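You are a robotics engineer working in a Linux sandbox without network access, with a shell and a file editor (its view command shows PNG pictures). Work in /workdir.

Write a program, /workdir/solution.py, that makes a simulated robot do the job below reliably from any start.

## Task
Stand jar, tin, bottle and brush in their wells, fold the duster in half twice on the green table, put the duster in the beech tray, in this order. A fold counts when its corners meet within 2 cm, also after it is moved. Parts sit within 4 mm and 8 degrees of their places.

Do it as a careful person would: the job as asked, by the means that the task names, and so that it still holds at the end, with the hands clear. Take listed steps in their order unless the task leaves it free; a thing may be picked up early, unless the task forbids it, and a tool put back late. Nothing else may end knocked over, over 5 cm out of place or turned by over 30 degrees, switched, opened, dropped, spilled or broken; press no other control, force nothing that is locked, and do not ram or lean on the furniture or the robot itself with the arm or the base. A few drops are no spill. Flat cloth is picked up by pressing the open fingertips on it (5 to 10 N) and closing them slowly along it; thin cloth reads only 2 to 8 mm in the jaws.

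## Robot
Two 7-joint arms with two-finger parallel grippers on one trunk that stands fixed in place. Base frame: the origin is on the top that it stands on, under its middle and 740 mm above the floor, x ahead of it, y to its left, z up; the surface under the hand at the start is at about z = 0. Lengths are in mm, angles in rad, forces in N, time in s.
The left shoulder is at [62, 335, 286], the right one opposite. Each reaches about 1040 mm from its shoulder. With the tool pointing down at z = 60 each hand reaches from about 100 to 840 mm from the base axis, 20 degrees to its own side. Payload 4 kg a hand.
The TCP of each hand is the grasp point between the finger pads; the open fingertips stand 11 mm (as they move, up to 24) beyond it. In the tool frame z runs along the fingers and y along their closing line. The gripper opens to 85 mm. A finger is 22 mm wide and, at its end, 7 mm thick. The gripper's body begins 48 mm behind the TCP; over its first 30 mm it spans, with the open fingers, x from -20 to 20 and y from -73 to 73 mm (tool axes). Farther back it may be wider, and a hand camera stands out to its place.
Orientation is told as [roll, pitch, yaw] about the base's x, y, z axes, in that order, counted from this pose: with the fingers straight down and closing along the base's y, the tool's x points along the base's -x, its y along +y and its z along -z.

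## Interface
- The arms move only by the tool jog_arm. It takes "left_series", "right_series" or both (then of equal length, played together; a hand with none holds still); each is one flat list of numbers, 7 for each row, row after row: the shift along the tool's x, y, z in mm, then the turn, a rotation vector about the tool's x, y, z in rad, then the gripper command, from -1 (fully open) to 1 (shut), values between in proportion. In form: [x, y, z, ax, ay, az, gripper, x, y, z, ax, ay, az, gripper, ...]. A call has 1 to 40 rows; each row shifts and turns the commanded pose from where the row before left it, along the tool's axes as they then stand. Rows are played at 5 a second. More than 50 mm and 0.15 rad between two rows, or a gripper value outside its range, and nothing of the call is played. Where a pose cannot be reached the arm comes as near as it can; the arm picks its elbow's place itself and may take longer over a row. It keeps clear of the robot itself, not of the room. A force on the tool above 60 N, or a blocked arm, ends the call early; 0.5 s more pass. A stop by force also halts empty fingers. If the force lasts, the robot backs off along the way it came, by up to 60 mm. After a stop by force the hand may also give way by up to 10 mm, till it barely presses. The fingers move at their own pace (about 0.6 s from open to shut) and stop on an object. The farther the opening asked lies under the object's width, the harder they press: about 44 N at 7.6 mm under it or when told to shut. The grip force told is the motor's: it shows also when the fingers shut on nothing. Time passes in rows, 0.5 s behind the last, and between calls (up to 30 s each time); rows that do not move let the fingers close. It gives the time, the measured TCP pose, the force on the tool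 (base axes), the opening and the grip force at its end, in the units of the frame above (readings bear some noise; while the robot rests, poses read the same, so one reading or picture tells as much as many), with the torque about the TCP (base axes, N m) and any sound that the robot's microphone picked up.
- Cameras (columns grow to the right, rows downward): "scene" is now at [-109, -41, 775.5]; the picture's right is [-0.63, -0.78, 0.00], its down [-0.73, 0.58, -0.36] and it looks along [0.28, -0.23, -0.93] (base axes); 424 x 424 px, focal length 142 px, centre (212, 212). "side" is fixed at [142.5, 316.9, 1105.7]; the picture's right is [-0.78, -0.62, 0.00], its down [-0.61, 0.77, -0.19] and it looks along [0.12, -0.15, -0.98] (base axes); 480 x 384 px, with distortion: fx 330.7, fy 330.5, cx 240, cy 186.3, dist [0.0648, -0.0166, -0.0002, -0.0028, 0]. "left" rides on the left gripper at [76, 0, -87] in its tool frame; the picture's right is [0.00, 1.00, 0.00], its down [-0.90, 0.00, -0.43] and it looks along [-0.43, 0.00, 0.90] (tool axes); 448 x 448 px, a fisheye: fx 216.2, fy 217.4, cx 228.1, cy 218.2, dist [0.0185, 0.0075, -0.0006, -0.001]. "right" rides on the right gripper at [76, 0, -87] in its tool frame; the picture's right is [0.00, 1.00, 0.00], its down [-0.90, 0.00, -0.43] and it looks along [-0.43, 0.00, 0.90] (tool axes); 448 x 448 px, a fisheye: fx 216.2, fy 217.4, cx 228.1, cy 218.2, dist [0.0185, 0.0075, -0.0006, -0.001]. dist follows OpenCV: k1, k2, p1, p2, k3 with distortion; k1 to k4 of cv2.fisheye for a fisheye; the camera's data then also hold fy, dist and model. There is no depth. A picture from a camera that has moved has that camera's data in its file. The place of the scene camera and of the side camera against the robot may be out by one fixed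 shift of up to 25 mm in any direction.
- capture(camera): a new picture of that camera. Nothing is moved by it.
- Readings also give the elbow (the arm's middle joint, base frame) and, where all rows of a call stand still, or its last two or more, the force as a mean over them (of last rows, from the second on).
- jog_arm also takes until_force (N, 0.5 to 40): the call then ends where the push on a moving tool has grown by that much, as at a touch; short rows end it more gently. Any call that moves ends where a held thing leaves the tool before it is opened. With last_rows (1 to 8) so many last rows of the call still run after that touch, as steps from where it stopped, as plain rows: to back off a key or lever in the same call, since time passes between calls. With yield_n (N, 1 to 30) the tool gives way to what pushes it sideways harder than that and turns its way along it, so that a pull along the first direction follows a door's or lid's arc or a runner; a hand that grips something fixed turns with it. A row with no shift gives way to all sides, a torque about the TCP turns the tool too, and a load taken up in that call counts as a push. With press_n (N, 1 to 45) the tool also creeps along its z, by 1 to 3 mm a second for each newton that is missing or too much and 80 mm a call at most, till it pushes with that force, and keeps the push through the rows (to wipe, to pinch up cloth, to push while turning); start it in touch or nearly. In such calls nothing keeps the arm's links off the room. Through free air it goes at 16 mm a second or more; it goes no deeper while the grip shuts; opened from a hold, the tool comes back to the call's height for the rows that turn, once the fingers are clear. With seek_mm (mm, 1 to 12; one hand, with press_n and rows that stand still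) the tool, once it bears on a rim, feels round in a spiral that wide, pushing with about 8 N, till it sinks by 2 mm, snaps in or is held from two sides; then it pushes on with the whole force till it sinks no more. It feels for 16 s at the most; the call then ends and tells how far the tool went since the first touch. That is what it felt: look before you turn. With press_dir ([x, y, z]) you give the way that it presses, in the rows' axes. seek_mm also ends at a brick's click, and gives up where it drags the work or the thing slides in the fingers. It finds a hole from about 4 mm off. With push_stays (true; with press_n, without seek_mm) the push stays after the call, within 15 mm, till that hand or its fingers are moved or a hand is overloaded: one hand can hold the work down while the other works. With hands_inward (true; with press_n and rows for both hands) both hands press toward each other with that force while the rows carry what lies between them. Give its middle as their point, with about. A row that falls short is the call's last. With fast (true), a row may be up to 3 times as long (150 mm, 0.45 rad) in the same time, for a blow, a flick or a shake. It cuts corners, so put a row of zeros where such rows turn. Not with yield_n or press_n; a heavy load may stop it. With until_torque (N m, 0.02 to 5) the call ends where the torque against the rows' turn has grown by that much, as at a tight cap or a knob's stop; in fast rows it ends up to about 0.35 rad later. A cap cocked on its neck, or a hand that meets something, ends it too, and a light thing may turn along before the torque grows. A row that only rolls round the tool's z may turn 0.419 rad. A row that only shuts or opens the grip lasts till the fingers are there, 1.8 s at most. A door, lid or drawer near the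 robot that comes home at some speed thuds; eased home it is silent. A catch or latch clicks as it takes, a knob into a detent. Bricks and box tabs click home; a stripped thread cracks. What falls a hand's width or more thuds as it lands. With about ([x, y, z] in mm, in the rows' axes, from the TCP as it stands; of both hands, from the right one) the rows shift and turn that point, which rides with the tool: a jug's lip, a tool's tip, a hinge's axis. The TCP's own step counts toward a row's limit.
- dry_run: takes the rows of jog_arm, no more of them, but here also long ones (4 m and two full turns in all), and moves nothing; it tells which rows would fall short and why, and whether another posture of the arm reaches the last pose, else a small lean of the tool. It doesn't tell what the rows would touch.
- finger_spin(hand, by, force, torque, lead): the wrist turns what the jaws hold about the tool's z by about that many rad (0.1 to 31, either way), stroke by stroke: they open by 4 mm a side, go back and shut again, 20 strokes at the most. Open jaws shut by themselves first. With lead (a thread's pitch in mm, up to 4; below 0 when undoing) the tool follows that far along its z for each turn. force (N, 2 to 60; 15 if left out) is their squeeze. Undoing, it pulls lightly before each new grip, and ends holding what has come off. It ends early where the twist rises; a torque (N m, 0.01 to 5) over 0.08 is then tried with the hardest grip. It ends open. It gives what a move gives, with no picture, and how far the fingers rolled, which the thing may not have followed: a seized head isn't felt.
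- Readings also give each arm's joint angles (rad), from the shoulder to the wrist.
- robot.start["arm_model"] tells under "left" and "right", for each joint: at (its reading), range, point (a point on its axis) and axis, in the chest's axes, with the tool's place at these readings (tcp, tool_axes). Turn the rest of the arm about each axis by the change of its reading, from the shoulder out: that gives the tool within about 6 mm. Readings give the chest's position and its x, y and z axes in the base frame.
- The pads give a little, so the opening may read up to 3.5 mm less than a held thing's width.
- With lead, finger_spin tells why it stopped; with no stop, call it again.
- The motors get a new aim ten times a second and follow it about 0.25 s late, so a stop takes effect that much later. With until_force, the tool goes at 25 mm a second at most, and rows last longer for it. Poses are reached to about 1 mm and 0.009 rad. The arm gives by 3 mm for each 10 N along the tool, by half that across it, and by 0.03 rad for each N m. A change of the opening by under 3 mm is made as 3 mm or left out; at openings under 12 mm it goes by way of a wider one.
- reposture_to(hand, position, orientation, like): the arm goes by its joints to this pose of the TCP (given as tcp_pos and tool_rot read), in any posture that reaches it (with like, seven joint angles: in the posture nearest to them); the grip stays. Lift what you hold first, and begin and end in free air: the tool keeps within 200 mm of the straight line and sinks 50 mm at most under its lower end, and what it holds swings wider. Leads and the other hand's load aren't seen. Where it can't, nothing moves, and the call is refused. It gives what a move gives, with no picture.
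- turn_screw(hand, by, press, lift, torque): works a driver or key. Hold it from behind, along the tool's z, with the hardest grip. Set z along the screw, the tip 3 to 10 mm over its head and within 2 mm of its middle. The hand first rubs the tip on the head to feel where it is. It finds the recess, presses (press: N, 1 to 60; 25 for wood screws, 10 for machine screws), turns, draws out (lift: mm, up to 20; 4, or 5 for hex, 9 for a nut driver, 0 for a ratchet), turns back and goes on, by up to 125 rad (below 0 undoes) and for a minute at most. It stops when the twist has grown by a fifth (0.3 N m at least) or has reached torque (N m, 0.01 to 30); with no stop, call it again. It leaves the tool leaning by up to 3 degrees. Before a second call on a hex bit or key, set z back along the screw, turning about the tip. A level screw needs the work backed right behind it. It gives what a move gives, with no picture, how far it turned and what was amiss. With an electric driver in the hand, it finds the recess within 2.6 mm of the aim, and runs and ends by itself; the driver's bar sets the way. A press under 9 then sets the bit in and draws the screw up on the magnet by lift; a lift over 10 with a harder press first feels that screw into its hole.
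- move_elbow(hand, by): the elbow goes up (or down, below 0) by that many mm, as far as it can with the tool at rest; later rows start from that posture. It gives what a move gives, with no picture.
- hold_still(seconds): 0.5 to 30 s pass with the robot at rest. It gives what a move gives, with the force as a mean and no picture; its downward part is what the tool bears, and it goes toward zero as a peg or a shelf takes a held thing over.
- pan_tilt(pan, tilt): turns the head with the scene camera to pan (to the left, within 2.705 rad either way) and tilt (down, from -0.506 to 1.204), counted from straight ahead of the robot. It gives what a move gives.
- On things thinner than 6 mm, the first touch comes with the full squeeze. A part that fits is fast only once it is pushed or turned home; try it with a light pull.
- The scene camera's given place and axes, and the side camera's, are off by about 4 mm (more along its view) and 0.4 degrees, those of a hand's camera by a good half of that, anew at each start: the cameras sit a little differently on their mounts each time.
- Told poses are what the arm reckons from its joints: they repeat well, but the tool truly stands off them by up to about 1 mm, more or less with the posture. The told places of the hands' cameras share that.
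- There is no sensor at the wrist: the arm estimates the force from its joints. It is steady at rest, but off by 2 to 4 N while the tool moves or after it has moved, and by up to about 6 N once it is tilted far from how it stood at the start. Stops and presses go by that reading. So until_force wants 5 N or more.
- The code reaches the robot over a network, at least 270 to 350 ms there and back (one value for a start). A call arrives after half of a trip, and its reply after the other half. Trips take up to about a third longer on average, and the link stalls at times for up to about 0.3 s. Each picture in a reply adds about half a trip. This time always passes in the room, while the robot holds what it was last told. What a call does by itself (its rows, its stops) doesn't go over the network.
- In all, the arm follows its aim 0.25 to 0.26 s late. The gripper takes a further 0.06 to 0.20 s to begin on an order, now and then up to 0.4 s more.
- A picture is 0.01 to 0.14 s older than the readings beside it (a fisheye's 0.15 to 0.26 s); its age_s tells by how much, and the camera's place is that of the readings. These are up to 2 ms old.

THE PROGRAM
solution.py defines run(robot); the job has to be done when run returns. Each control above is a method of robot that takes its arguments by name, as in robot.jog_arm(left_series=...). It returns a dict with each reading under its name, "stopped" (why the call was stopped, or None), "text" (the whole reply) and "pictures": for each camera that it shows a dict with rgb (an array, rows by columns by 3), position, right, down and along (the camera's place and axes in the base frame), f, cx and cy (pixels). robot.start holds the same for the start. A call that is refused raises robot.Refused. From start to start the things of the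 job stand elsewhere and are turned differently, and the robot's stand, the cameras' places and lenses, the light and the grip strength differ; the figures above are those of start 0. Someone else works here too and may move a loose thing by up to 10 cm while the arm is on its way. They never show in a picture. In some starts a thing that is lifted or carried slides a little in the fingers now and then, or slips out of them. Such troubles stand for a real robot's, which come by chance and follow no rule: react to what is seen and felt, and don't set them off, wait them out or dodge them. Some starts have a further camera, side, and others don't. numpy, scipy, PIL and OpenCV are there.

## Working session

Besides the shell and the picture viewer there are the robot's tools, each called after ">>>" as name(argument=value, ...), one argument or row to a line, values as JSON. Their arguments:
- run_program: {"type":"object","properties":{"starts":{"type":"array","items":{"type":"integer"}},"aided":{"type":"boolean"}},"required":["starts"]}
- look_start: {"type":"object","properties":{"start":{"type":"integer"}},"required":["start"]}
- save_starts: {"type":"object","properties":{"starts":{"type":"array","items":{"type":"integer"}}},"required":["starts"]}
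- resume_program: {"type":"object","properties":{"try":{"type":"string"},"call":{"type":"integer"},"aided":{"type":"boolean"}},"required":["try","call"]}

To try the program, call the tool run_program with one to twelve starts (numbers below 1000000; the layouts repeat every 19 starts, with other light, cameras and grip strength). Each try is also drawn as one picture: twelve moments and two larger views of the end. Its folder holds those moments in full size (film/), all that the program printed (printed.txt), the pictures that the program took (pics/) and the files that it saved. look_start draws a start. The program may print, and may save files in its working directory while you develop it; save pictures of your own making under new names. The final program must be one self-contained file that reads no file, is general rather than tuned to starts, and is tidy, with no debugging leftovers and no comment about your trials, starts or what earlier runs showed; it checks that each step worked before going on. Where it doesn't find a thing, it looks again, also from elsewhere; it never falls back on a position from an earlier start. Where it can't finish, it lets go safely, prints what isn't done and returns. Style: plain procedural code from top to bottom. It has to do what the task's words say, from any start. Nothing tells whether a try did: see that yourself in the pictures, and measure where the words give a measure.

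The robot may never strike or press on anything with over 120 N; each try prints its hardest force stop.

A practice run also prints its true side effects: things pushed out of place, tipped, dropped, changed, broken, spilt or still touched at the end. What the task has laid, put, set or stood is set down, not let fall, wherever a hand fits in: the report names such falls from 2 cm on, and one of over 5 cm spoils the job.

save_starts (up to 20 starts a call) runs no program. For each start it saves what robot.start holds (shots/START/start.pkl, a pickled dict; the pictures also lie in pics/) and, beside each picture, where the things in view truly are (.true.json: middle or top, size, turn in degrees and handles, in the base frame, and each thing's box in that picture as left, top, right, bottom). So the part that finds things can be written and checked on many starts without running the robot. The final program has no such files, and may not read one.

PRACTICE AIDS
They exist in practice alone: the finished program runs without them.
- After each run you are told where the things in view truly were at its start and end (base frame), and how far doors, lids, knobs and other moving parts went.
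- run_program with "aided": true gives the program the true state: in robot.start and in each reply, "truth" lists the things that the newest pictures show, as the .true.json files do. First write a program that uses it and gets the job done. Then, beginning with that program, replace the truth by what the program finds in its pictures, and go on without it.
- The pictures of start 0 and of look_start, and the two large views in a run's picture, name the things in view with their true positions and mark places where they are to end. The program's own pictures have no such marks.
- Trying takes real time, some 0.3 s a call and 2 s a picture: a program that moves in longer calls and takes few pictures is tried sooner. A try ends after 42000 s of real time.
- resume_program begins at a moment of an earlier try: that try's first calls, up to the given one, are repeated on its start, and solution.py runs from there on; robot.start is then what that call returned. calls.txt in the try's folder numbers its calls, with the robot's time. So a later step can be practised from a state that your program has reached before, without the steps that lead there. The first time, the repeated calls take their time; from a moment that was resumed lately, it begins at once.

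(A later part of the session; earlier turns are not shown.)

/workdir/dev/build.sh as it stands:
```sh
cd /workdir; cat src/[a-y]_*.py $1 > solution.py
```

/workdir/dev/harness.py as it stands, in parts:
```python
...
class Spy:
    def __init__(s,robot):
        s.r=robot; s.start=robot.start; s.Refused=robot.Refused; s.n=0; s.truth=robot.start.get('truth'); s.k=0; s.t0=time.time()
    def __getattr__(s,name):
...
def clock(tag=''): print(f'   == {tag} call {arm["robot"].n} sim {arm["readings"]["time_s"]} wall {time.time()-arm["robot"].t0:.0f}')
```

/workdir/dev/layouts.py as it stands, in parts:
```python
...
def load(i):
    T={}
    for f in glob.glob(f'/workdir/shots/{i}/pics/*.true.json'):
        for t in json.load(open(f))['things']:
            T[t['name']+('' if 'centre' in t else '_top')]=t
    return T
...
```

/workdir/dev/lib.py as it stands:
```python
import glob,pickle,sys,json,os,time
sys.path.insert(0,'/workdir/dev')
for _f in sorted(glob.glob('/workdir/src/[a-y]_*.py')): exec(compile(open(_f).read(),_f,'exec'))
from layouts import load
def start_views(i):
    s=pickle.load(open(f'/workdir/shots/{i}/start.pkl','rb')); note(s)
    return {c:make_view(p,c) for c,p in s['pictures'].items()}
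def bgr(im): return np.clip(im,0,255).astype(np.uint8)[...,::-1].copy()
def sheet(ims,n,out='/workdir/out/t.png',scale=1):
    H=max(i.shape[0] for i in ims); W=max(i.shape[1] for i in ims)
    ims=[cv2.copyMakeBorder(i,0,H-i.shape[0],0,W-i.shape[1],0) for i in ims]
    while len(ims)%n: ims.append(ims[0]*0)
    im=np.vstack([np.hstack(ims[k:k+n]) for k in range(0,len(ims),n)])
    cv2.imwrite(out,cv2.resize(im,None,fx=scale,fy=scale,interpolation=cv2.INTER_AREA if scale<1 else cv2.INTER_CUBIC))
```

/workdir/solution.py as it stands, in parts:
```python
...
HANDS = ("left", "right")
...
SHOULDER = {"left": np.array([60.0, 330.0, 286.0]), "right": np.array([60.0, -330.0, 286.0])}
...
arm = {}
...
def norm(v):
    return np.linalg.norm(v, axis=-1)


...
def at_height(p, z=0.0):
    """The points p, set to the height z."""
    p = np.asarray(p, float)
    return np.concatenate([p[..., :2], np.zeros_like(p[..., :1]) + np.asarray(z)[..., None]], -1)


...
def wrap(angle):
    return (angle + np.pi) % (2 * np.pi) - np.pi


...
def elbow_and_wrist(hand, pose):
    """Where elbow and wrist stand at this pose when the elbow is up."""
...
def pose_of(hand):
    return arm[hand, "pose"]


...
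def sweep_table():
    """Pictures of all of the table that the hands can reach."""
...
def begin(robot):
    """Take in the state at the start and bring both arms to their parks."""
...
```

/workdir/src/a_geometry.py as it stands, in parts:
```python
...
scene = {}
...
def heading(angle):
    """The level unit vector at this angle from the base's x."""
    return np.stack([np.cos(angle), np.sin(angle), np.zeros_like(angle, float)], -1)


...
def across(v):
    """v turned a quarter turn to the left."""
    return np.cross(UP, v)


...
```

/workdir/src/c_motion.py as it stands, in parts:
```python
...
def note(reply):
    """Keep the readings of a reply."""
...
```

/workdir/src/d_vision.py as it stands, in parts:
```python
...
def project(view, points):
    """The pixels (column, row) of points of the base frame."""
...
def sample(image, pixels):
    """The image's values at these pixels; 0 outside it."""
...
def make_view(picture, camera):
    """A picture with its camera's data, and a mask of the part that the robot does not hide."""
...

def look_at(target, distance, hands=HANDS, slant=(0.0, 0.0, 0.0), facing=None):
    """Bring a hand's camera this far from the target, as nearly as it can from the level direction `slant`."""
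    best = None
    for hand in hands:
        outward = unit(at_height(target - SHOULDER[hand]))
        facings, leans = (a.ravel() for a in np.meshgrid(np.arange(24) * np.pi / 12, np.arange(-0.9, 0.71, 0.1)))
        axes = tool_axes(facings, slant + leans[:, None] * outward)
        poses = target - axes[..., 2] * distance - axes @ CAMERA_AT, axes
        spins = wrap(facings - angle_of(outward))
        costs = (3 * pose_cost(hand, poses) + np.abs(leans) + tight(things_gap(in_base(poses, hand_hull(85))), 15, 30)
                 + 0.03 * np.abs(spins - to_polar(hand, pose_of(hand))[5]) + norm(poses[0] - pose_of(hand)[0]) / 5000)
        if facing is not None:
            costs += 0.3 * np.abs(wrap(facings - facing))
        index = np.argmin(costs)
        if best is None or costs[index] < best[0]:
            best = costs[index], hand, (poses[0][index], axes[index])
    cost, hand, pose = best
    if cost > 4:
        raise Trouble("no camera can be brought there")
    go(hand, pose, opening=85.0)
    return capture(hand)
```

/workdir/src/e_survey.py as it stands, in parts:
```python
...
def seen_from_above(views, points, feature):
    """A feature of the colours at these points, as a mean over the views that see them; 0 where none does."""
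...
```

View /workdir/out/t.png

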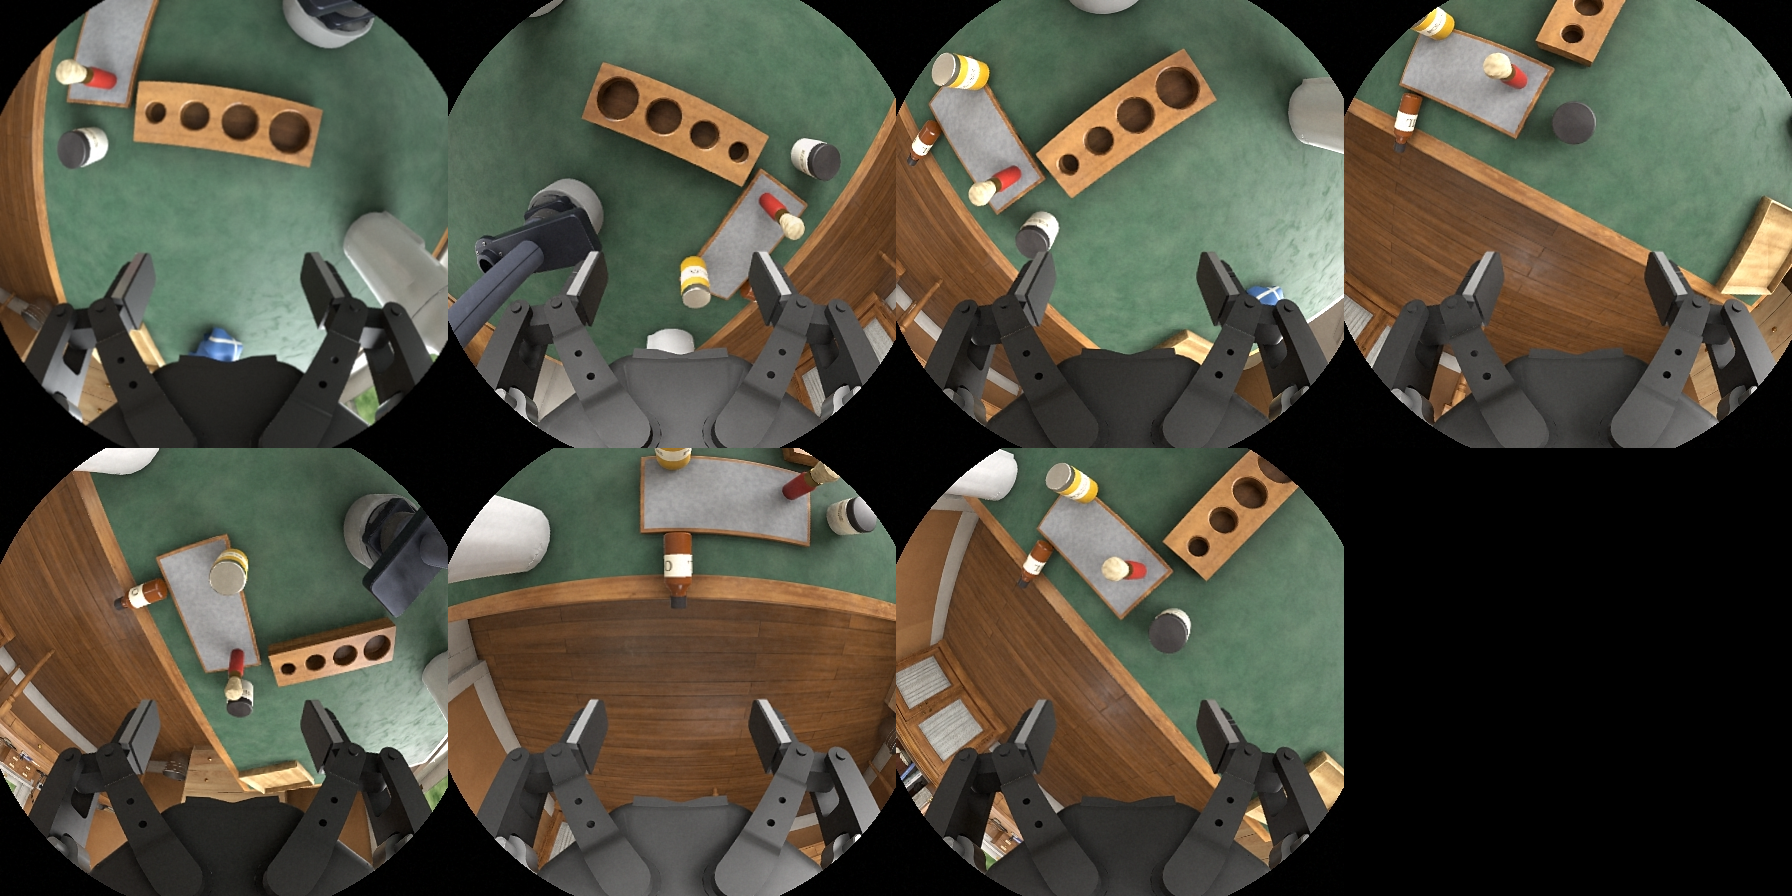

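```bash
cd /workdir && cat > /tmp/a.py <<'E'
exec(open('/workdir/dev/lib.py').read())
for i in range(19):
    T=load(i); print(i,[(n[:12],T[n]['size'],T[n].get('tilt')) for n in('oak holder','beeswax jar','polish tin','oil bottle','stubby brush')],T['beech tray_top']['size'],T['polish board']['size'])
ims=[]
for s in (0,3,4):
  for k in range(7,10):
    d=pickle.load(open(f'runs/023_start{s}/v{k:03d}.pkl','rb')); note(d['readings']); v=make_view(d['picture'],d['camera'])
    t=[t for t in d['truth'] if 'holder' in t['name']][0]
    a=np.radians(t['yaw']); c=np.array(t['centre']); c[2]=28
    A,B=np.meshgrid(np.arange(-115,115,0.4),np.arange(-45,45,0.4))
    P=c+A[...,None]*heading(a)+B[...,None]*across(heading(a))
    ims.append(bgr(sample(v['rgb'],project(v,P))))
sheet(ims,3)
E
python3 /tmp/a.py; cat shots/0/pics/000_scene.true.json | head -c 2500
```

```text
0 [('oak holder', [205.0, 68.0, 28.0], 0), ('beeswax jar', [46.0, 46.0, 54.0], 0), ('polish tin', [38.0, 38.0, 69.0], 0), ('oil bottle', [30.0, 30.0, 84.0], 90), ('stubby brush', [24.0, 24.0, 90.0], 0)] [195.0, 195.0] [210.0, 100.0, 8.0]
1 [('oak holder', [205.0, 68.0, 28.0], 0), ('beeswax jar', [46.0, 46.0, 54.0], 0), ('polish tin', [38.0, 38.0, 69.0], 0), ('oil bottle', [30.0, 30.0, 84.0], 90), ('stubby brush', [24.0, 24.0, 90.0], 0)] [195.0, 195.0] [210.0, 100.0, 8.0]
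2 [('oak holder', [205.0, 68.0, 28.0], 0), ('beeswax jar', [46.0, 46.0, 54.0], 0), ('polish tin', [38.0, 38.0, 69.0], 0), ('oil bottle', [30.0, 30.0, 84.0], 90), ('stubby brush', [24.0, 24.0, 90.0], 0)] [195.0, 195.0] [210.0, 100.0, 8.0]
3 [('oak holder', [205.0, 68.0, 28.0], 0), ('beeswax jar', [46.0, 46.0, 54.0], 0), ('polish tin', [38.0, 38.0, 69.0], 90), ('oil bottle', [30.0, 30.0, 84.0], 0), ('stubby brush', [24.0, 24.0, 90.0], 0)] [195.0, 195.0] [210.0, 100.0, 8.0]
4 [('oak holder', [205.0, 68.0, 28.0], 0), ('beeswax jar', [46.0, 46.0, 54.0], 0), ('polish tin', [38.0, 38.0, 69.0], 90), ('oil bottle', [30.0, 30.0, 84.0], 0), ('stubby brush', [24.0, 24.0, 90.0], 0)] [195.0, 195.0] [210.0, 100.0, 8.0]
5 [('oak holder', [205.0, 68.0, 28.0], 0), ('beeswax jar', [46.0, 46.0, 54.0], 0), ('polish tin', [38.0, 38.0, 69.0], 90), ('oil bottle', [30.0, 30.0, 84.0], 0), ('stubby brush', [24.0, 24.0, 90.0], 0)] [195.0, 195.0] [210.0, 100.0, 8.0]
6 [('oak holder', [205.0, 68.0, 28.0], 0), ('beeswax jar', [46.0, 46.0, 54.0], 0), ('polish tin', [38.0, 38.0, 69.0], 90), ('oil bottle', [30.0, 30.0, 84.0], 0), ('stubby brush', [24.0, 24.0, 90.0], 0)] [195.0, 195.0] [210.0, 100.0, 8.0]
7 [('oak holder', [205.0, 68.0, 28.0], 0), ('beeswax jar', [46.0, 46.0, 54.0], 0), ('polish tin', [38.0, 38.0, 69.0], 90), ('oil bottle', [30.0, 30.0, 84.0], 0), ('stubby brush', [24.0, 24.0, 90.0], 0)] [195.0, 195.0] [210.0, 100.0, 8.0]
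8 [('oak holder', [205.0, 68.0, 28.0], 0), ('beeswax jar', [46.0, 46.0, 54.0], 0), ('polish tin', [38.0, 38.0, 69.0], 0), ('oil bottle', [30.0, 30.0, 84.0], 0), ('stubby brush', [24.0, 24.0, 90.0], 0)] [195.0, 195.0] [210.0, 100.0, 8.0]
9 [('oak holder', [205.0, 68.0, 28.0], 0), ('beeswax jar', [46.0, 46.0, 54.0], 0), ('polish tin', [38.0, 38.0, 69.0], 0), ('oil bottle', [30.0, 30.0, 84.0], 90), ('stubby brush', [24.0, 24.0, 90.0], 0)] [195.0, 195.0] [210.0, 100.0, 8.0]
10 [('oak holder', [205.0, 68.0, 28.0], 0), ('beeswax jar', [46.0, 46.0, 54.0], 0), ('polish tin', [38.0, 38.0, 69.0], 0), ('oil bottle', [30.0, 30.0, 84.0], 0), ('stubby brush', [24.0, 24.0, 90.0], 0)] [195.0, 195.0] [210.0, 100.0, 8.0]
11 [('oak holder', [205.0, 68.0, 28.0], 0), ('beeswax jar', [46.0, 46.0, 54.0], 0), ('polish tin', [38.0, 38.0, 69.0], 0), ('oil bottle', [30.0, 30.0, 84.0], 90), ('stubby brush', [24.0, 24.0, 90.0], 0)] [195.0, 195.0] [210.0, 100.0, 8.0]
12 [('oak holder', [205.0, 68.0, 28.0], 0), ('beeswax jar', [46.0, 46.0, 54.0], 0), ('polish tin', [38.0, 38.0, 69.0], 0), ('oil bottle', [30.0, 30.0, 84.0], 90), ('stubby brush', [24.0, 24.0, 90.0], 0)] [195.0, 195.0] [210.0, 100.0, 8.0]
13 [('oak holder', [205.0, 68.0, 28.0], 0), ('beeswax jar', [46.0, 46.0, 54.0], 0), ('polish tin', [38.0, 38.0, 69.0], 90), ('oil bottle', [30.0, 30.0, 84.0], 0), ('stubby brush', [24.0, 24.0, 90.0], 0)] [195.0, 195.0] [210.0, 100.0, 8.0]
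14 [('oak holder', [205.0, 68.0, 28.0], 0), ('beeswax jar', [46.0, 46.0, 54.0], 0), ('polish tin', [38.0, 38.0, 69.0], 0), ('oil bottle', [30.0, 30.0, 84.0], 0), ('stubby brush', [24.0, 24.0, 90.0], 0)] [195.0, 195.0] [210.0, 100.0, 8.0]
15 [('oak holder', [205.0, 68.0, 28.0], 0), ('beeswax jar', [46.0, 46.0, 54.0], 0), ('polish tin', [38.0, 38.0, 69.0], 0), ('oil bottle', [30.0, 30.0, 84.0], 90), ('stubby brush', [24.0, 24.0, 90.0], 0)] [195.0, 195.0] [210.0, 100.0, 8.0]
16 [('oak holder', [205.0, 68.0, 28.0], 0), ('beeswax jar', [46.0, 46.0, 54.0], 0), ('polish tin', [38.0, 38.0, 69.0], 90), ('oil bottle', [30.0, 30.0, 84.0], 0), ('stubby brush', [24.0, 24.0, 90.0], 0)] [195.0, 195.0] [210.0, 100.0, 8.0]
17 [('oak holder', [205.0, 68.0, 28.0], 0), ('beeswax jar', [46.0, 46.0, 54.0], 0), ('polish tin', [38.0, 38.0, 69.0], 0), ('oil bottle', [30.0, 30.0, 84.0], 0), ('stubby brush', [24.0, 24.0, 90.0], 0)] [195.0, 195.0] [210.0, 100.0, 8.0]
18 [('oak holder', [205.0, 68.0, 28.0], 0), ('beeswax jar', [46.0, 46.0, 54.0], 0), ('polish tin', [38.0, 38.0, 69.0], 90), ('oil bottle', [30.0, 30.0, 84.0], 0), ('stubby brush', [24.0, 24.0, 90.0], 0)] [195.0, 195.0] [210.0, 100.0, 8.0]
{"time_s": 0.0, "things": [{"name": "oak holder", "centre": [177.0, 73.0, 14.0], "size": [205.0, 68.0, 28.0], "yaw": -39.0, "tilt": 0, "foot_top_z": [0.0, 28.0], "box": [153, 217, 173, 256]}, {"name": "beeswax jar", "centre": [340.0, -3.0, 27.0], "size": [46.0, 46.0, 54.0], "yaw": 108.0, "tilt": 0, "foot_top_z": [0.0, 54.0], "box": [153, 199, 164, 210]}, {"name": "polish tin", "centre": [149.0, -131.0, 43.0], "size": [38.0, 38.0, 69.0], "yaw": -45.0, "tilt": 0, "foot_top_z": [8.0, 77.0], "box": [193, 209, 201, 220]}, {"name": "oil bottle", "centre": [254.0, -228.0, 15.0], "size": [30.0, 30.0, 84.0], "yaw":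 -135.0, "tilt": 90, "foot_top_z": [-3.0, 32.0], "box": [196, 187, 203, 201]}, {"name": "stubby brush", "centre": [270.0, -52.0, 53.0], "size": [24.0, 24.0, 90.0], "yaw": 97.0, "tilt": 0, "foot_top_z": [8.0, 98.0], "box": [167, 201, 176, 211]}, {"name": "duster", "centre": [434.0, 460.0, 25.0], "corners": [[527.0, 482.0, 1.0], [470.0, 556.0, 4.0], [360.0, 450.0, 15.0], [381.0, 369.0, 7.0]], "top_z": 74.0, "own_corners": [[389.0, 485.0, 1.0], [495.0, 543.0, 7.0], [527.0, 482.0, 1.0], [379.0, 440.0, 1.0]], "lies_open": 0.17, "box": [51, 233, 95, 255]}, {"name": "green table", "top": [88.0, 138.0, 0.0], "size": [1400.0, 800.0], "yaw": 45.0}, {"name": "beech tray", "top": [647.0, 341.0, 4.0], "size": [195.0, 195.0], "yaw": 63.0}, {"name": "beech tray", "centre": [647.0, 341.0, 13.0], "size": [205.0, 205.0, 26.0], "yaw": 63.0, "tilt": 0, "foot_top_z": [0.0, 26.0], "box": [57, 183, 101, 223]}, {"name": "polish board", "centre": [230.0, -117.0, 4.0], "size": [210.0, 100.0, 8.0], "yaw": 45.0, "tilt": 0, "foot_top_z": [0.0, 8.0], "box": [167, 199, 206, 218]}]}
```

View /workdir/out/t.png

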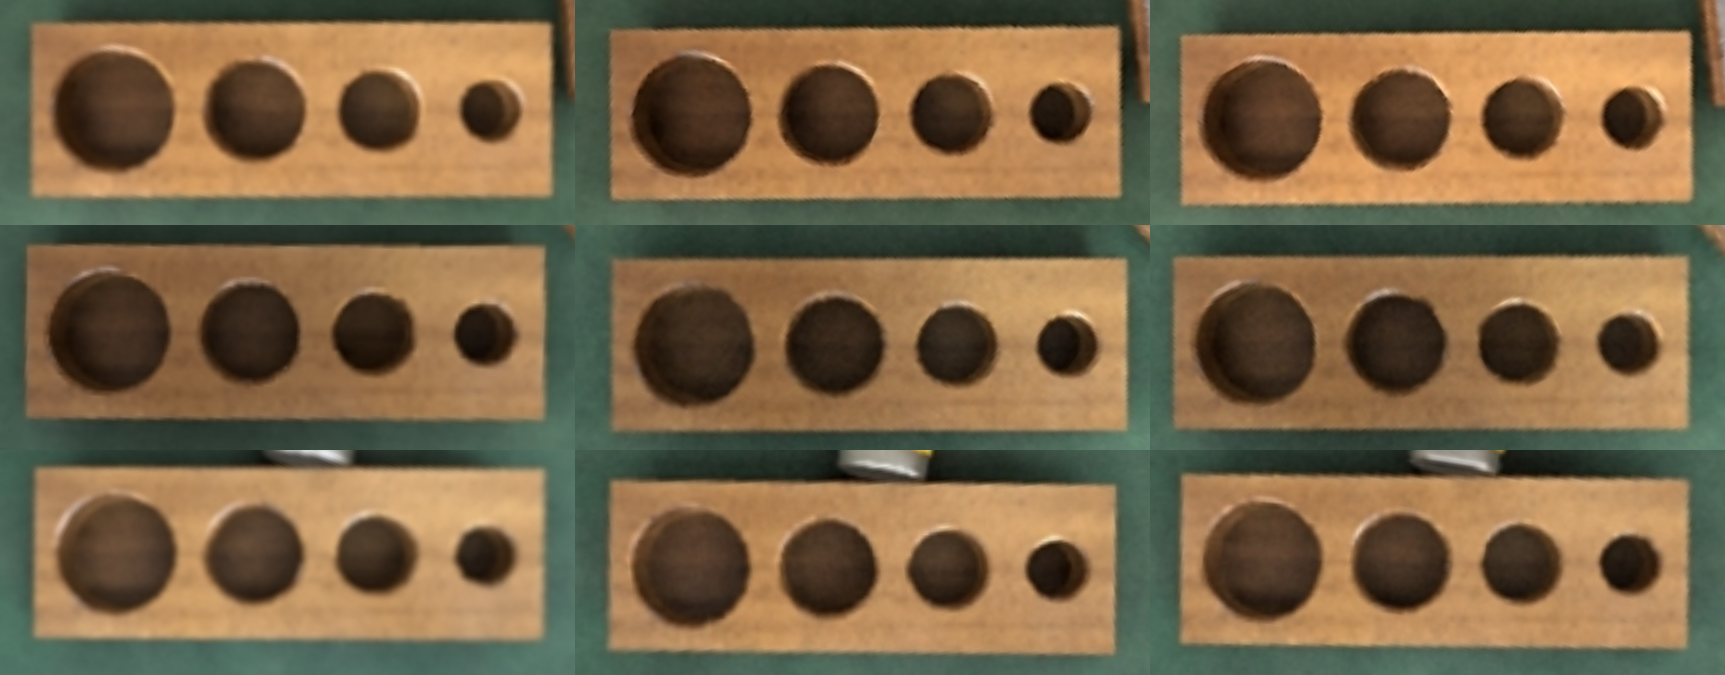

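```bash
cd /workdir && python3 - <<'E'
import re
s=open('src/d_vision.py').read()
s=s.replace("slant=(0.0, 0.0, 0.0), facing=None):","slant=(0.0, 0.0, 0.0), spin=None):")
s=s.replace("""        if facing is not None:
            costs += 0.3 * np.abs(wrap(facings - facing))
""","""        costs += 0.1 * spins ** 2 if spin is None else 0.5 * np.abs(spins - spin)
""")
open('src/d_vision.py','w').write(s)
E
cat > dev/x2.py <<'E'
def fix(h):
    off=float(norm(elbow_and_wrist(h,pose_of(h))[0]-arm['readings'][h+'_elbow']))
    if off>70:
        t=arm['readings']['time_s']; r=note(arm['robot'].r.move_elbow(hand=h,by=200))
        print('elbow',round(off),'->',round(float(norm(elbow_and_wrist(h,pose_of(h))[0]-arm['readings'][h+'_elbow']))),'dt',round(r['time_s']-t,1))
def run(robot):
    import builtins
    spy=Spy(robot); spy.quiet=True
    begin(spy)
    sweep_table()
    allT={}
    for k in range(1,7):
        for t in pickle.load(open(f'v{k:03d}.pkl','rb'))['truth']:
            if 'centre' in t: allT[t['name'].split()[-1]]=np.array(t['centre'],float)
    c=at_height(allT['holder'],28)
    h=min(HANDS,key=lambda h:abs(norm((c-SHOULDER[h])[:2])-420))
    for sp in(-1.5,1.5):
        look_at(c,230,hands=[h],spin=sp); fix(h)
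    for n in('jar','tin','bottle','brush'):
        if n in allT:
            try: v=look_at(allT[n],220,hands=[h]); fix(h)
            except Trouble as e: print(n,e)
    for n in('tray','duster'):
        look_at(allT[n],320,hands=['left']); fix('left')
    clock('end')
E
sed -i "s/s.k+=1; print(f'   \[{s.n}\] picture v{s.k:03d} {k\[\"camera\"\]}')/s.k+=1\n                if not s.quiet: print(f'   [{s.n}] picture v{s.k:03d} {k[\"camera\"]}')/; s/s.k=0; s.t0/s.k=0; s.quiet=False; s.t0/" dev/harness.py; grep -n quiet dev/harness.py; sh dev/build.sh "dev/harness.py dev/x2.py"; python3 -m py_compile solution.py
```

```text
7:        s.r=robot; s.start=robot.start; s.Refused=robot.Refused; s.n=0; s.truth=robot.start.get('truth'); s.k=0; s.quiet=False; s.t0=time.time()
16:                if not s.quiet: print(f'   [{s.n}] picture v{s.k:03d} {k["camera"]}')
```

>>> run_program(
  starts=[19,20,21,22,23,24,25,26,27,28,29,30],
  aided=true,
)

```text
start 19: the program crashed; ended at 77 s after 29 calls; force stops 0; side effects: none; picture: runs/024_start19/film.png
truly, at the start (base frame, mm): oak holder middle [177.0, 73.0, 14.0], turned -39.0 degrees; beeswax jar middle [340.0, -3.0, 27.0], turned 108.0 degrees; polish tin middle [149.0, -131.0, 43.0], turned -45.0 degrees; oil bottle middle [254.0, -228.0, 15.0], turned -135.0 degrees; stubby brush middle [270.0, -52.0, 53.0], turned 96.0 degrees; duster middle [434.0, 460.0, 25.0], its own corners [[390.0, 485.0, 1.0], [495.0, 543.0, 7.0], [527.0, 482.0, 1.0], [379.0, 440.0, 1.0]], 17% lying open; green table top [88.0, 138.0, 0.0], turned 45.0 degrees; beech tray top [647.0, 341.0, 4.0], turned 63.0 degrees; polish board middle [230.0, -117.0, 4.0], turned 45.0 degrees; beech tray middle [647.0,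 341.0, 13.0], turned 63.0 degrees
truly, at the end (base frame, mm): oak holder middle [177.0, 73.0, 14.0], turned -39.0 degrees; beeswax jar middle [340.0, -3.0, 27.0], turned 108.0 degrees; polish tin middle [149.0, -131.0, 43.0], turned -45.0 degrees; oil bottle middle [254.0, -228.0, 15.0], turned -135.0 degrees; stubby brush middle [270.0, -52.0, 53.0], turned 96.0 degrees; duster middle [434.0, 460.0, 25.0], its own corners [[390.0, 485.0, 1.0], [495.0, 543.0, 7.0], [527.0, 482.0, 1.0], [379.0, 440.0, 1.0]], 17% lying open; green table top [88.0, 138.0, 0.0], turned 45.0 degrees; beech tray top [647.0, 341.0, 4.0], turned 63.0 degrees; polish board middle [230.0, -117.0, 4.0], turned 45.0 degrees
elbow 95 -> 20 dt 2.6
elbow 143 -> 73 dt 2.4
Traceback (most recent call last):
  File "solution.py", line 649, in run
    look_at(allT[n],320,hands=['left']); fix('left')
            ~~~~^^^
KeyError: 'tray'

start 20: the program ran to its end; ended at 85 s after 33 calls; force stops 0; side effects: none; picture: runs/024_start20/film.png
truly, at the start (base frame, mm): oak holder middle [326.0, -272.0, 14.0], turned 83.0 degrees; beeswax jar middle [436.0, -104.0, 27.0], turned -14.0 degrees; polish tin middle [444.0, -311.0, 43.0], turned -168.0 degrees; oil bottle middle [575.0, -343.0, 15.0], turned 86.0 degrees; stubby brush middle [504.0, -205.0, 53.0], turned -139.0 degrees; duster middle [265.0, 373.0, 24.0], its own corners [[215.0, 388.0, 1.0], [294.0, 465.0, 8.0], [338.0, 424.0, 1.0], [242.0, 317.0, 30.0]], 18% lying open; green table top [215.0, -190.0, 0.0], turned 90.0 degrees; beech tray top [463.0, 300.0, 4.0], turned 99.0 degrees; beech tray middle [463.0, 300.0, 13.0], turned 99.0 degrees; polish board middle [479.0, -272.0, 4.0], turned 86.0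 degrees
truly, at the end (base frame, mm): oak holder middle [326.0, -272.0, 14.0], turned 83.0 degrees; beeswax jar middle [436.0, -104.0, 27.0], turned -14.0 degrees; polish tin middle [444.0, -311.0, 43.0], turned -168.0 degrees; oil bottle middle [575.0, -343.0, 15.0], turned 86.0 degrees; stubby brush middle [504.0, -205.0, 53.0], turned -139.0 degrees; duster middle [265.0, 373.0, 24.0], its own corners [[215.0, 388.0, 1.0], [294.0, 465.0, 8.0], [338.0, 424.0, 1.0], [242.0, 317.0, 30.0]], 18% lying open; green table top [215.0, -190.0, 0.0], turned 90.0 degrees; beech tray top [463.0, 300.0, 4.0], turned 99.0 degrees; beech tray middle [463.0, 300.0, 13.0], turned 99.0 degrees
elbow 238 -> 37 dt 3.9
   == end call 32 sim 84.3 wall 71

start 21: the program ran to its end; ended at 88 s after 34 calls; force stops 0; side effects: none; picture: runs/024_start21/film.png
truly, at the start (base frame, mm): oak holder middle [260.0, 60.0, 14.0], turned -51.0 degrees; beeswax jar middle [456.0, 116.0, 35.0], turned -144.0 degrees; polish tin middle [418.0, -67.0, 43.0], turned -46.0 degrees; oil bottle middle [546.0, -15.0, 15.0], turned -92.0 degrees; stubby brush middle [468.0, 34.0, 53.0], turned 96.0 degrees; duster middle [151.0, 599.0, 26.0], its own corners [[111.0, 634.0, 1.0], [185.0, 680.0, 4.0], [239.0, 646.0, 1.0], [103.0, 578.0, 35.0]], 15% lying open; green table top [165.0, 110.0, 0.0], turned 90.0 degrees; beech tray top [426.0, 533.0, 4.0], turned 80.0 degrees; beech tray middle [426.0, 533.0, 13.0], turned 80.0 degrees; polish board middle [445.0, 30.0, 4.0], turned 90.0 degrees
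truly, at the end (base frame, mm): oak holder middle [260.0, 60.0, 14.0], turned -51.0 degrees; beeswax jar middle [456.0, 116.0, 35.0], turned -144.0 degrees; polish tin middle [418.0, -67.0, 43.0], turned -46.0 degrees; oil bottle middle [546.0, -15.0, 15.0], turned -92.0 degrees; stubby brush middle [468.0, 34.0, 53.0], turned 96.0 degrees; duster middle [151.0, 599.0, 26.0], its own corners [[111.0, 634.0, 1.0], [185.0, 680.0, 4.0], [239.0, 646.0, 1.0], [103.0, 578.0, 35.0]], 15% lying open; green table top [165.0, 110.0, 0.0], turned 90.0 degrees; beech tray top [426.0, 533.0, 4.0], turned 80.0 degrees; beech tray middle [426.0, 533.0, 13.0], turned 80.0 degrees
elbow 97 -> 33 dt 2.5
elbow 148 -> 33 dt 3.1
   == end call 32 sim 87.4 wall 72

start 22: the program crashed; ended at 73 s after 28 calls; force stops 0; side effects: none; picture: runs/024_start22/film.png
truly, at the start (base frame, mm): oak holder middle [223.0, 172.0, 14.0], turned 42.0 degrees; beeswax jar middle [377.0, 208.0, 35.0], turned 90.0 degrees; polish tin middle [500.0, 174.0, 19.0], turned 90.0 degrees; oil bottle middle [436.0, 102.0, 50.0], turned -179.0 degrees; stubby brush middle [427.0, 220.0, 53.0], turned -1.0 degrees; duster middle [172.0, 727.0, 26.0], its own corners [[128.0, 743.0, 1.0], [207.0, 823.0, 6.0], [238.0, 785.0, 1.0], [129.0, 663.0, 1.0]], 18% lying open; green table top [115.0, 210.0, 0.0], turned 90.0 degrees; beech tray top [375.0, 719.0, 4.0], turned 107.0 degrees; polish board middle [395.0, 130.0, 4.0], turned 90.0 degrees; beech tray middle [375.0, 719.0, 13.0], turned 107.0 degrees
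truly, at the end (base frame, mm): oak holder middle [223.0, 172.0, 14.0], turned 42.0 degrees; beeswax jar middle [377.0, 208.0, 35.0], turned 90.0 degrees; polish tin middle [500.0, 174.0, 19.0], turned 90.0 degrees; oil bottle middle [436.0, 102.0, 50.0], turned -179.0 degrees; stubby brush middle [427.0, 220.0, 53.0], turned -1.0 degrees; duster middle [172.0, 727.0, 26.0], its own corners [[128.0, 743.0, 1.0], [207.0, 823.0, 6.0], [238.0, 785.0, 1.0], [129.0, 663.0, 1.0]], 18% lying open; green table top [115.0, 210.0, 0.0], turned 90.0 degrees; beech tray top [375.0, 719.0, 4.0], turned 107.0 degrees; polish board middle [395.0, 130.0, 4.0], turned 90.0 degrees
elbow 188 -> 42 dt 3.2
Traceback (most recent call last):
  File "solution.py", line 649, in run
    look_at(allT[n],320,hands=['left']); fix('left')
            ~~~~^^^
KeyError: 'tray'

start 23: the program ran to its end; ended at 83 s after 34 calls; force stops 0; side effects: none; picture: runs/024_start23/film.png
truly, at the start (base frame, mm): oak holder middle [187.0, -29.0, 14.0], turned 81.0 degrees; beeswax jar middle [317.0, 249.0, 27.0], turned 160.0 degrees; polish tin middle [261.0, -27.0, 19.0], turned -89.0 degrees; oil bottle middle [365.0, 43.0, 50.0], turned -15.0 degrees; stubby brush middle [337.0, 142.0, 53.0], turned -23.0 degrees; duster middle [113.0, 668.0, 25.0], its own corners [[68.0, 668.0, 2.0], [97.0, 756.0, 5.0], [167.0, 745.0, 1.0], [87.0, 558.0, 11.0]], 19% lying open; green table top [65.0, 160.0, 0.0], turned 90.0 degrees; beech tray top [326.0, 701.0, 4.0], turned 74.0 degrees; polish board middle [345.0, 80.0, 4.0], turned 90.0 degrees; beech tray middle [326.0, 701.0, 13.0], turned 74.0 degrees
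truly, at the end (base frame, mm): oak holder middle [187.0, -29.0, 14.0], turned 81.0 degrees; beeswax jar middle [317.0, 249.0, 27.0], turned 160.0 degrees; polish tin middle [261.0, -27.0, 19.0], turned -89.0 degrees; oil bottle middle [365.0, 43.0, 50.0], turned -15.0 degrees; stubby brush middle [337.0, 142.0, 53.0], turned -23.0 degrees; duster middle [113.0, 668.0, 25.0], its own corners [[68.0, 668.0, 2.0], [97.0, 756.0, 5.0], [167.0, 745.0, 1.0], [87.0, 558.0, 11.0]], 19% lying open; green table top [65.0, 160.0, 0.0], turned 90.0 degrees; beech tray top [326.0, 701.0, 4.0], turned 74.0 degrees; beech tray middle [326.0, 701.0, 13.0], turned 74.0 degrees
elbow 104 -> 26 dt 2.7
elbow 106 -> 38 dt 2.6
   == end call 32 sim 82.8 wall 70

start 24: the program crashed; ended at 72 s after 28 calls; force stops 0; side effects: none; picture: runs/024_start24/film.png
truly, at the start (base frame, mm): oak holder middle [272.0, 97.0, 14.0], turned 70.0 degrees; beeswax jar middle [467.0, 270.0, 27.0], turned 82.0 degrees; polish tin middle [341.0, 59.0, 19.0], turned 87.0 degrees; oil bottle middle [479.0, 38.0, 50.0], turned 8.0 degrees; stubby brush middle [469.0, 143.0, 53.0], turned 90.0 degrees; duster middle [218.0, 718.0, 23.0], its own corners [[170.0, 733.0, 5.0], [242.0, 806.0, 3.0], [288.0, 788.0, 1.0], [250.0, 594.0, 14.0]], 23% lying open; green table top [165.0, 210.0, 0.0], turned 90.0 degrees; beech tray top [390.0, 714.0, 4.0], turned 89.0 degrees; polish board middle [441.0, 125.0, 4.0], turned 90.0 degrees; beech tray middle [390.0, 714.0, 13.0], turned 89.0 degrees
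truly, at the end (base frame, mm): oak holder middle [272.0, 97.0, 14.0], turned 70.0 degrees; beeswax jar middle [467.0, 270.0, 27.0], turned 82.0 degrees; polish tin middle [341.0, 59.0, 19.0], turned 87.0 degrees; oil bottle middle [479.0, 38.0, 50.0], turned 8.0 degrees; stubby brush middle [469.0, 143.0, 53.0], turned 90.0 degrees; duster middle [218.0, 718.0, 23.0], its own corners [[170.0, 733.0, 5.0], [242.0, 806.0, 3.0], [288.0, 788.0, 1.0], [250.0, 594.0, 14.0]], 23% lying open; green table top [165.0, 210.0, 0.0], turned 90.0 degrees; beech tray top [390.0, 714.0, 4.0], turned 89.0 degrees; polish board middle [441.0, 125.0, 4.0], turned 90.0 degrees
elbow 209 -> 38 dt 3.4
Traceback (most recent call last):
  File "solution.py", line 649, in run
    look_at(allT[n],320,hands=['left']); fix('left')
            ~~~~^^^
KeyError: 'tray'

start 25: the program ran to its end; ended at 83 s after 33 calls; force stops 0; side effects: none; picture: runs/024_start25/film.png
truly, at the start (base frame, mm): oak holder middle [306.0, 8.0, 14.0], turned -84.0 degrees; beeswax jar middle [452.0, 95.0, 27.0], turned -3.0 degrees; polish tin middle [463.0, -228.0, 19.0], turned -10.0 degrees; oil bottle middle [521.0, -117.0, 50.0], turned -102.0 degrees; stubby brush middle [481.0, -17.0, 53.0], turned 133.0 degrees; duster middle [209.0, 551.0, 21.0], its own corners [[153.0, 575.0, 1.0], [214.0, 639.0, 5.0], [295.0, 611.0, 2.0], [244.0, 396.0, 11.0]], 27% lying open; green table top [215.0, 10.0, 0.0], turned 90.0 degrees; beech tray top [439.0, 595.0, 4.0], turned 90.0 degrees; beech tray middle [439.0, 595.0, 13.0], turned 90.0 degrees; polish board middle [481.0, -70.0, 4.0], turned 84.0 degrees
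truly, at the end (base frame, mm): oak holder middle [306.0, 8.0, 14.0], turned -84.0 degrees; beeswax jar middle [452.0, 95.0, 27.0], turned -3.0 degrees; polish tin middle [463.0, -228.0, 19.0], turned -10.0 degrees; oil bottle middle [521.0, -117.0, 50.0], turned -102.0 degrees; stubby brush middle [481.0, -17.0, 53.0], turned 133.0 degrees; duster middle [209.0, 551.0, 21.0], its own corners [[153.0, 575.0, 1.0], [214.0, 639.0, 5.0], [295.0, 611.0, 2.0], [244.0, 396.0, 11.0]], 27% lying open; green table top [215.0, 10.0, 0.0], turned 90.0 degrees; beech tray top [439.0, 595.0, 4.0], turned 90.0 degrees; beech tray middle [439.0, 595.0, 13.0], turned 90.0 degrees
elbow 216 -> 33 dt 3.5
   == end call 32 sim 82.4 wall 69

start 26: the program ran to its end; ended at 92 s after 35 calls; force stops 0; side effects: none; picture: runs/024_start26/film.png
truly, at the start (base frame, mm): oak holder middle [109.0, 128.0, 14.0], turned -171.0 degrees; beeswax jar middle [309.0, 179.0, 27.0], turned -73.0 degrees; polish tin middle [390.0, -52.0, 19.0], turned -92.0 degrees; oil bottle middle [265.0, -71.0, 50.0], turned 40.0 degrees; stubby brush middle [318.0, 40.0, 53.0], turned 86.0 degrees; duster middle [62.0, 687.0, 24.0], its own corners [[11.0, 692.0, 1.0], [72.0, 765.0, 4.0], [138.0, 742.0, 3.0], [6.0, 599.0, 15.0]], 19% lying open; green table top [15.0, 110.0, 0.0], turned 90.0 degrees; beech tray top [280.0, 555.0, 4.0], turned 90.0 degrees; beech tray middle [280.0, 555.0, 13.0], turned 90.0 degrees; polish board middle [289.0, 24.0, 4.0], turned 86.0 degrees
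truly, at the end (base frame, mm): oak holder middle [109.0, 128.0, 14.0], turned -171.0 degrees; beeswax jar middle [309.0, 179.0, 27.0], turned -73.0 degrees; polish tin middle [390.0, -52.0, 19.0], turned -92.0 degrees; oil bottle middle [265.0, -71.0, 50.0], turned 40.0 degrees; stubby brush middle [318.0, 40.0, 53.0], turned 86.0 degrees; duster middle [62.0, 687.0, 24.0], its own corners [[11.0, 692.0, 1.0], [72.0, 765.0, 4.0], [138.0, 742.0, 3.0], [6.0, 599.0, 15.0]], 19% lying open; green table top [15.0, 110.0, 0.0], turned 90.0 degrees; beech tray top [280.0, 555.0, 4.0], turned 90.0 degrees; beech tray middle [280.0, 555.0, 13.0], turned 90.0 degrees
elbow 114 -> 72 dt 2.1
elbow 197 -> 40 dt 3.2
   == end call 33 sim 91.4 wall 76

start 27: the program crashed; ended at 71 s after 28 calls; force stops 0; side effects: none; picture: runs/024_start27/film.png
truly, at the start (base frame, mm): oak holder middle [203.0, 170.0, 14.0], turned 65.0 degrees; beeswax jar middle [406.0, 208.0, 35.0], turned -64.0 degrees; polish tin middle [369.0, 100.0, 43.0], turned 90.0 degrees; oil bottle middle [363.0, 35.0, 50.0], turned -103.0 degrees; stubby brush middle [385.0, 292.0, 45.0], turned 93.0 degrees; duster middle [136.0, 725.0, 23.0], its own corners [[92.0, 717.0, 1.0], [103.0, 818.0, 1.0], [136.0, 776.0, 1.0], [128.0, 603.0, 1.0]], 17% lying open; green table top [115.0, 210.0, 0.0], turned 90.0 degrees; beech tray top [362.0, 788.0, 4.0], turned 83.0 degrees; polish board middle [395.0, 130.0, 4.0], turned 90.0 degrees; beech tray middle [362.0, 788.0, 13.0], turned 83.0 degrees
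truly, at the end (base frame, mm): oak holder middle [203.0, 170.0, 14.0], turned 65.0 degrees; beeswax jar middle [406.0, 208.0, 35.0], turned -64.0 degrees; polish tin middle [369.0, 100.0, 43.0], turned 90.0 degrees; oil bottle middle [363.0, 35.0, 50.0], turned -103.0 degrees; stubby brush middle [385.0, 292.0, 45.0], turned 93.0 degrees; duster middle [136.0, 725.0, 23.0], its own corners [[92.0, 717.0, 1.0], [103.0, 818.0, 1.0], [136.0, 776.0, 1.0], [128.0, 603.0, 1.0]], 17% lying open; green table top [115.0, 210.0, 0.0], turned 90.0 degrees; beech tray top [362.0, 788.0, 4.0], turned 83.0 degrees; polish board middle [395.0, 130.0, 4.0], turned 90.0 degrees
elbow 204 -> 66 dt 3.0
Traceback (most recent call last):
  File "solution.py", line 649, in run
    look_at(allT[n],320,hands=['left']); fix('left')
            ~~~~^^^
KeyError: 'tray'

start 28: the program crashed; ended at 76 s after 29 calls; force stops 0; side effects: none; picture: runs/024_start28/film.png
truly, at the start (base frame, mm): oak holder middle [246.0, 18.0, 14.0], turned 58.0 degrees; beeswax jar middle [361.0, -27.0, 35.0], turned 114.0 degrees; polish tin middle [276.0, -83.0, 43.0], turned -31.0 degrees; oil bottle middle [410.0, -137.0, 15.0], turned -135.0 degrees; stubby brush middle [435.0, -33.0, 53.0], turned -133.0 degrees; duster middle [640.0, 600.0, 24.0], its own corners [[613.0, 649.0, 6.0], [717.0, 640.0, 4.0], [720.0, 562.0, 1.0], [525.0, 562.0, 11.0]], 20% lying open; green table top [230.0, 209.0, 0.0], turned 45.0 degrees; beech tray top [736.0, 378.0, 4.0], turned 44.0 degrees; polish board middle [371.0, -46.0, 4.0], turned 45.0 degrees; beech tray middle [736.0, 378.0, 13.0], turned 44.0 degrees
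truly, at the end (base frame, mm): oak holder middle [246.0, 18.0, 14.0], turned 58.0 degrees; beeswax jar middle [361.0, -27.0, 35.0], turned 114.0 degrees; polish tin middle [276.0, -83.0, 43.0], turned -31.0 degrees; oil bottle middle [410.0, -137.0, 15.0], turned -135.0 degrees; stubby brush middle [435.0, -33.0, 53.0], turned -133.0 degrees; duster middle [640.0, 600.0, 24.0], its own corners [[613.0, 649.0, 6.0], [717.0, 640.0, 4.0], [720.0, 562.0, 1.0], [525.0, 562.0, 11.0]], 20% lying open; green table top [230.0, 209.0, 0.0], turned 45.0 degrees; beech tray top [736.0, 378.0, 4.0], turned 44.0 degrees; polish board middle [371.0, -46.0, 4.0], turned 45.0 degrees
elbow 96 -> 18 dt 2.9
elbow 127 -> 78 dt 2.3
Traceback (most recent call last):
  File "solution.py", line 649, in run
    look_at(allT[n],320,hands=['left']); fix('left')
            ~~~~^^^
KeyError: 'tray'

start 29: the program crashed; ended at 70 s after 28 calls; force stops 0; side effects: none; picture: runs/024_start29/film.png
truly, at the start (base frame, mm): oak holder middle [293.0, 153.0, 14.0], turned -73.0 degrees; beeswax jar middle [402.0, 289.0, 27.0], turned 87.0 degrees; polish tin middle [470.0, 109.0, 43.0], turned -38.0 degrees; oil bottle middle [433.0, 44.0, 50.0], turned -130.0 degrees; stubby brush middle [467.0, 185.0, 53.0], turned -175.0 degrees; duster middle [190.0, 670.0, 23.0], its own corners [[146.0, 665.0, 1.0], [184.0, 769.0, 8.0], [246.0, 734.0, 1.0], [150.0, 624.0, 1.0]], 16% lying open; green table top [165.0, 210.0, 0.0], turned 90.0 degrees; beech tray top [425.0, 692.0, 4.0], turned 76.0 degrees; polish board middle [444.0, 139.0, 4.0], turned 87.0 degrees; beech tray middle [425.0, 692.0, 13.0], turned 76.0 degrees
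truly, at the end (base frame, mm): oak holder middle [293.0, 153.0, 14.0], turned -73.0 degrees; beeswax jar middle [402.0, 289.0, 27.0], turned 87.0 degrees; polish tin middle [470.0, 109.0, 43.0], turned -38.0 degrees; oil bottle middle [433.0, 44.0, 50.0], turned -130.0 degrees; stubby brush middle [467.0, 185.0, 53.0], turned -175.0 degrees; duster middle [190.0, 670.0, 23.0], its own corners [[146.0, 665.0, 1.0], [184.0, 769.0, 8.0], [246.0, 734.0, 1.0], [150.0, 624.0, 1.0]], 16% lying open; green table top [165.0, 210.0, 0.0], turned 90.0 degrees; beech tray top [425.0, 692.0, 4.0], turned 76.0 degrees; polish board middle [444.0, 139.0, 4.0], turned 87.0 degrees
elbow 173 -> 49 dt 3.1
Traceback (most recent call last):
  File "solution.py", line 649, in run
    look_at(allT[n],320,hands=['left']); fix('left')
            ~~~~^^^
KeyError: 'tray'

start 30: the program crashed; ended at 71 s after 28 calls; force stops 0; side effects: none; picture: runs/024_start30/film.png
truly, at the start (base frame, mm): oak holder middle [202.0, 147.0, 14.0], turned -98.0 degrees; beeswax jar middle [367.0, 343.0, 27.0], turned -50.0 degrees; polish tin middle [367.0, 101.0, 43.0], turned 75.0 degrees; oil bottle middle [447.0, 40.0, 15.0], turned -172.0 degrees; stubby brush middle [394.0, 178.0, 53.0], turned -104.0 degrees; duster middle [140.0, 775.0, 23.0], its own corners [[94.0, 778.0, 1.0], [145.0, 854.0, 5.0], [211.0, 844.0, 2.0], [98.0, 695.0, 4.0]], 17% lying open; green table top [115.0, 260.0, 0.0], turned 90.0 degrees; beech tray top [399.0, 795.0, 4.0], turned 92.0 degrees; polish board middle [389.0, 184.0, 4.0], turned 94.0 degrees; beech tray middle [399.0, 795.0, 13.0], turned 92.0 degrees
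truly, at the end (base frame, mm): oak holder middle [202.0, 147.0, 14.0], turned -98.0 degrees; beeswax jar middle [367.0, 343.0, 27.0], turned -50.0 degrees; polish tin middle [367.0, 101.0, 43.0], turned 75.0 degrees; oil bottle middle [447.0, 40.0, 15.0], turned -172.0 degrees; stubby brush middle [394.0, 178.0, 53.0], turned -104.0 degrees; duster middle [140.0, 775.0, 23.0], its own corners [[94.0, 778.0, 1.0], [145.0, 854.0, 5.0], [211.0, 844.0, 2.0], [98.0, 695.0, 4.0]], 17% lying open; green table top [115.0, 260.0, 0.0], turned 90.0 degrees; beech tray top [399.0, 795.0, 4.0], turned 92.0 degrees; polish board middle [389.0, 184.0, 4.0], turned 94.0 degrees
elbow 188 -> 42 dt 3.3
Traceback (most recent call last):
  File "solution.py", line 649, in run
    look_at(allT[n],320,hands=['left']); fix('left')
            ~~~~^^^
KeyError: 'tray'
```

```bash
cd /workdir && cat >> dev/lib.py <<'E'
def pkl(path):
    d=pickle.load(open(path,'rb')); note(d['readings']); scene.update(d['scene']); v=make_view(d['picture'],d['camera']); v['truth']=d.get('truth'); return v
def run_views(run,ks=None):
    fs=sorted(glob.glob(f'/workdir/runs/{run}/v*.pkl'))
    return [pkl(f) for k,f in enumerate(fs,1) if ks is None or k in ks]
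E
cat > /tmp/a.py <<'E'
exec(open('/workdir/dev/lib.py').read())
ims=[]
for s in range(19,31):
    V=run_views(f'024_start{s}',range(1,7))
    m,a,L,W=scene['table']
    A,B=np.meshgrid(np.arange(740,-740,-2.5),np.arange(-440,440,2.5))
    P=m+A[...,None]*heading(a)+B[...,None]*across(heading(a))
    ims.append(bgr(seen_from_above(V,P,lambda r:r)))
sheet(ims,3)
E
python3 /tmp/a.py
```

```text
(no output)
```

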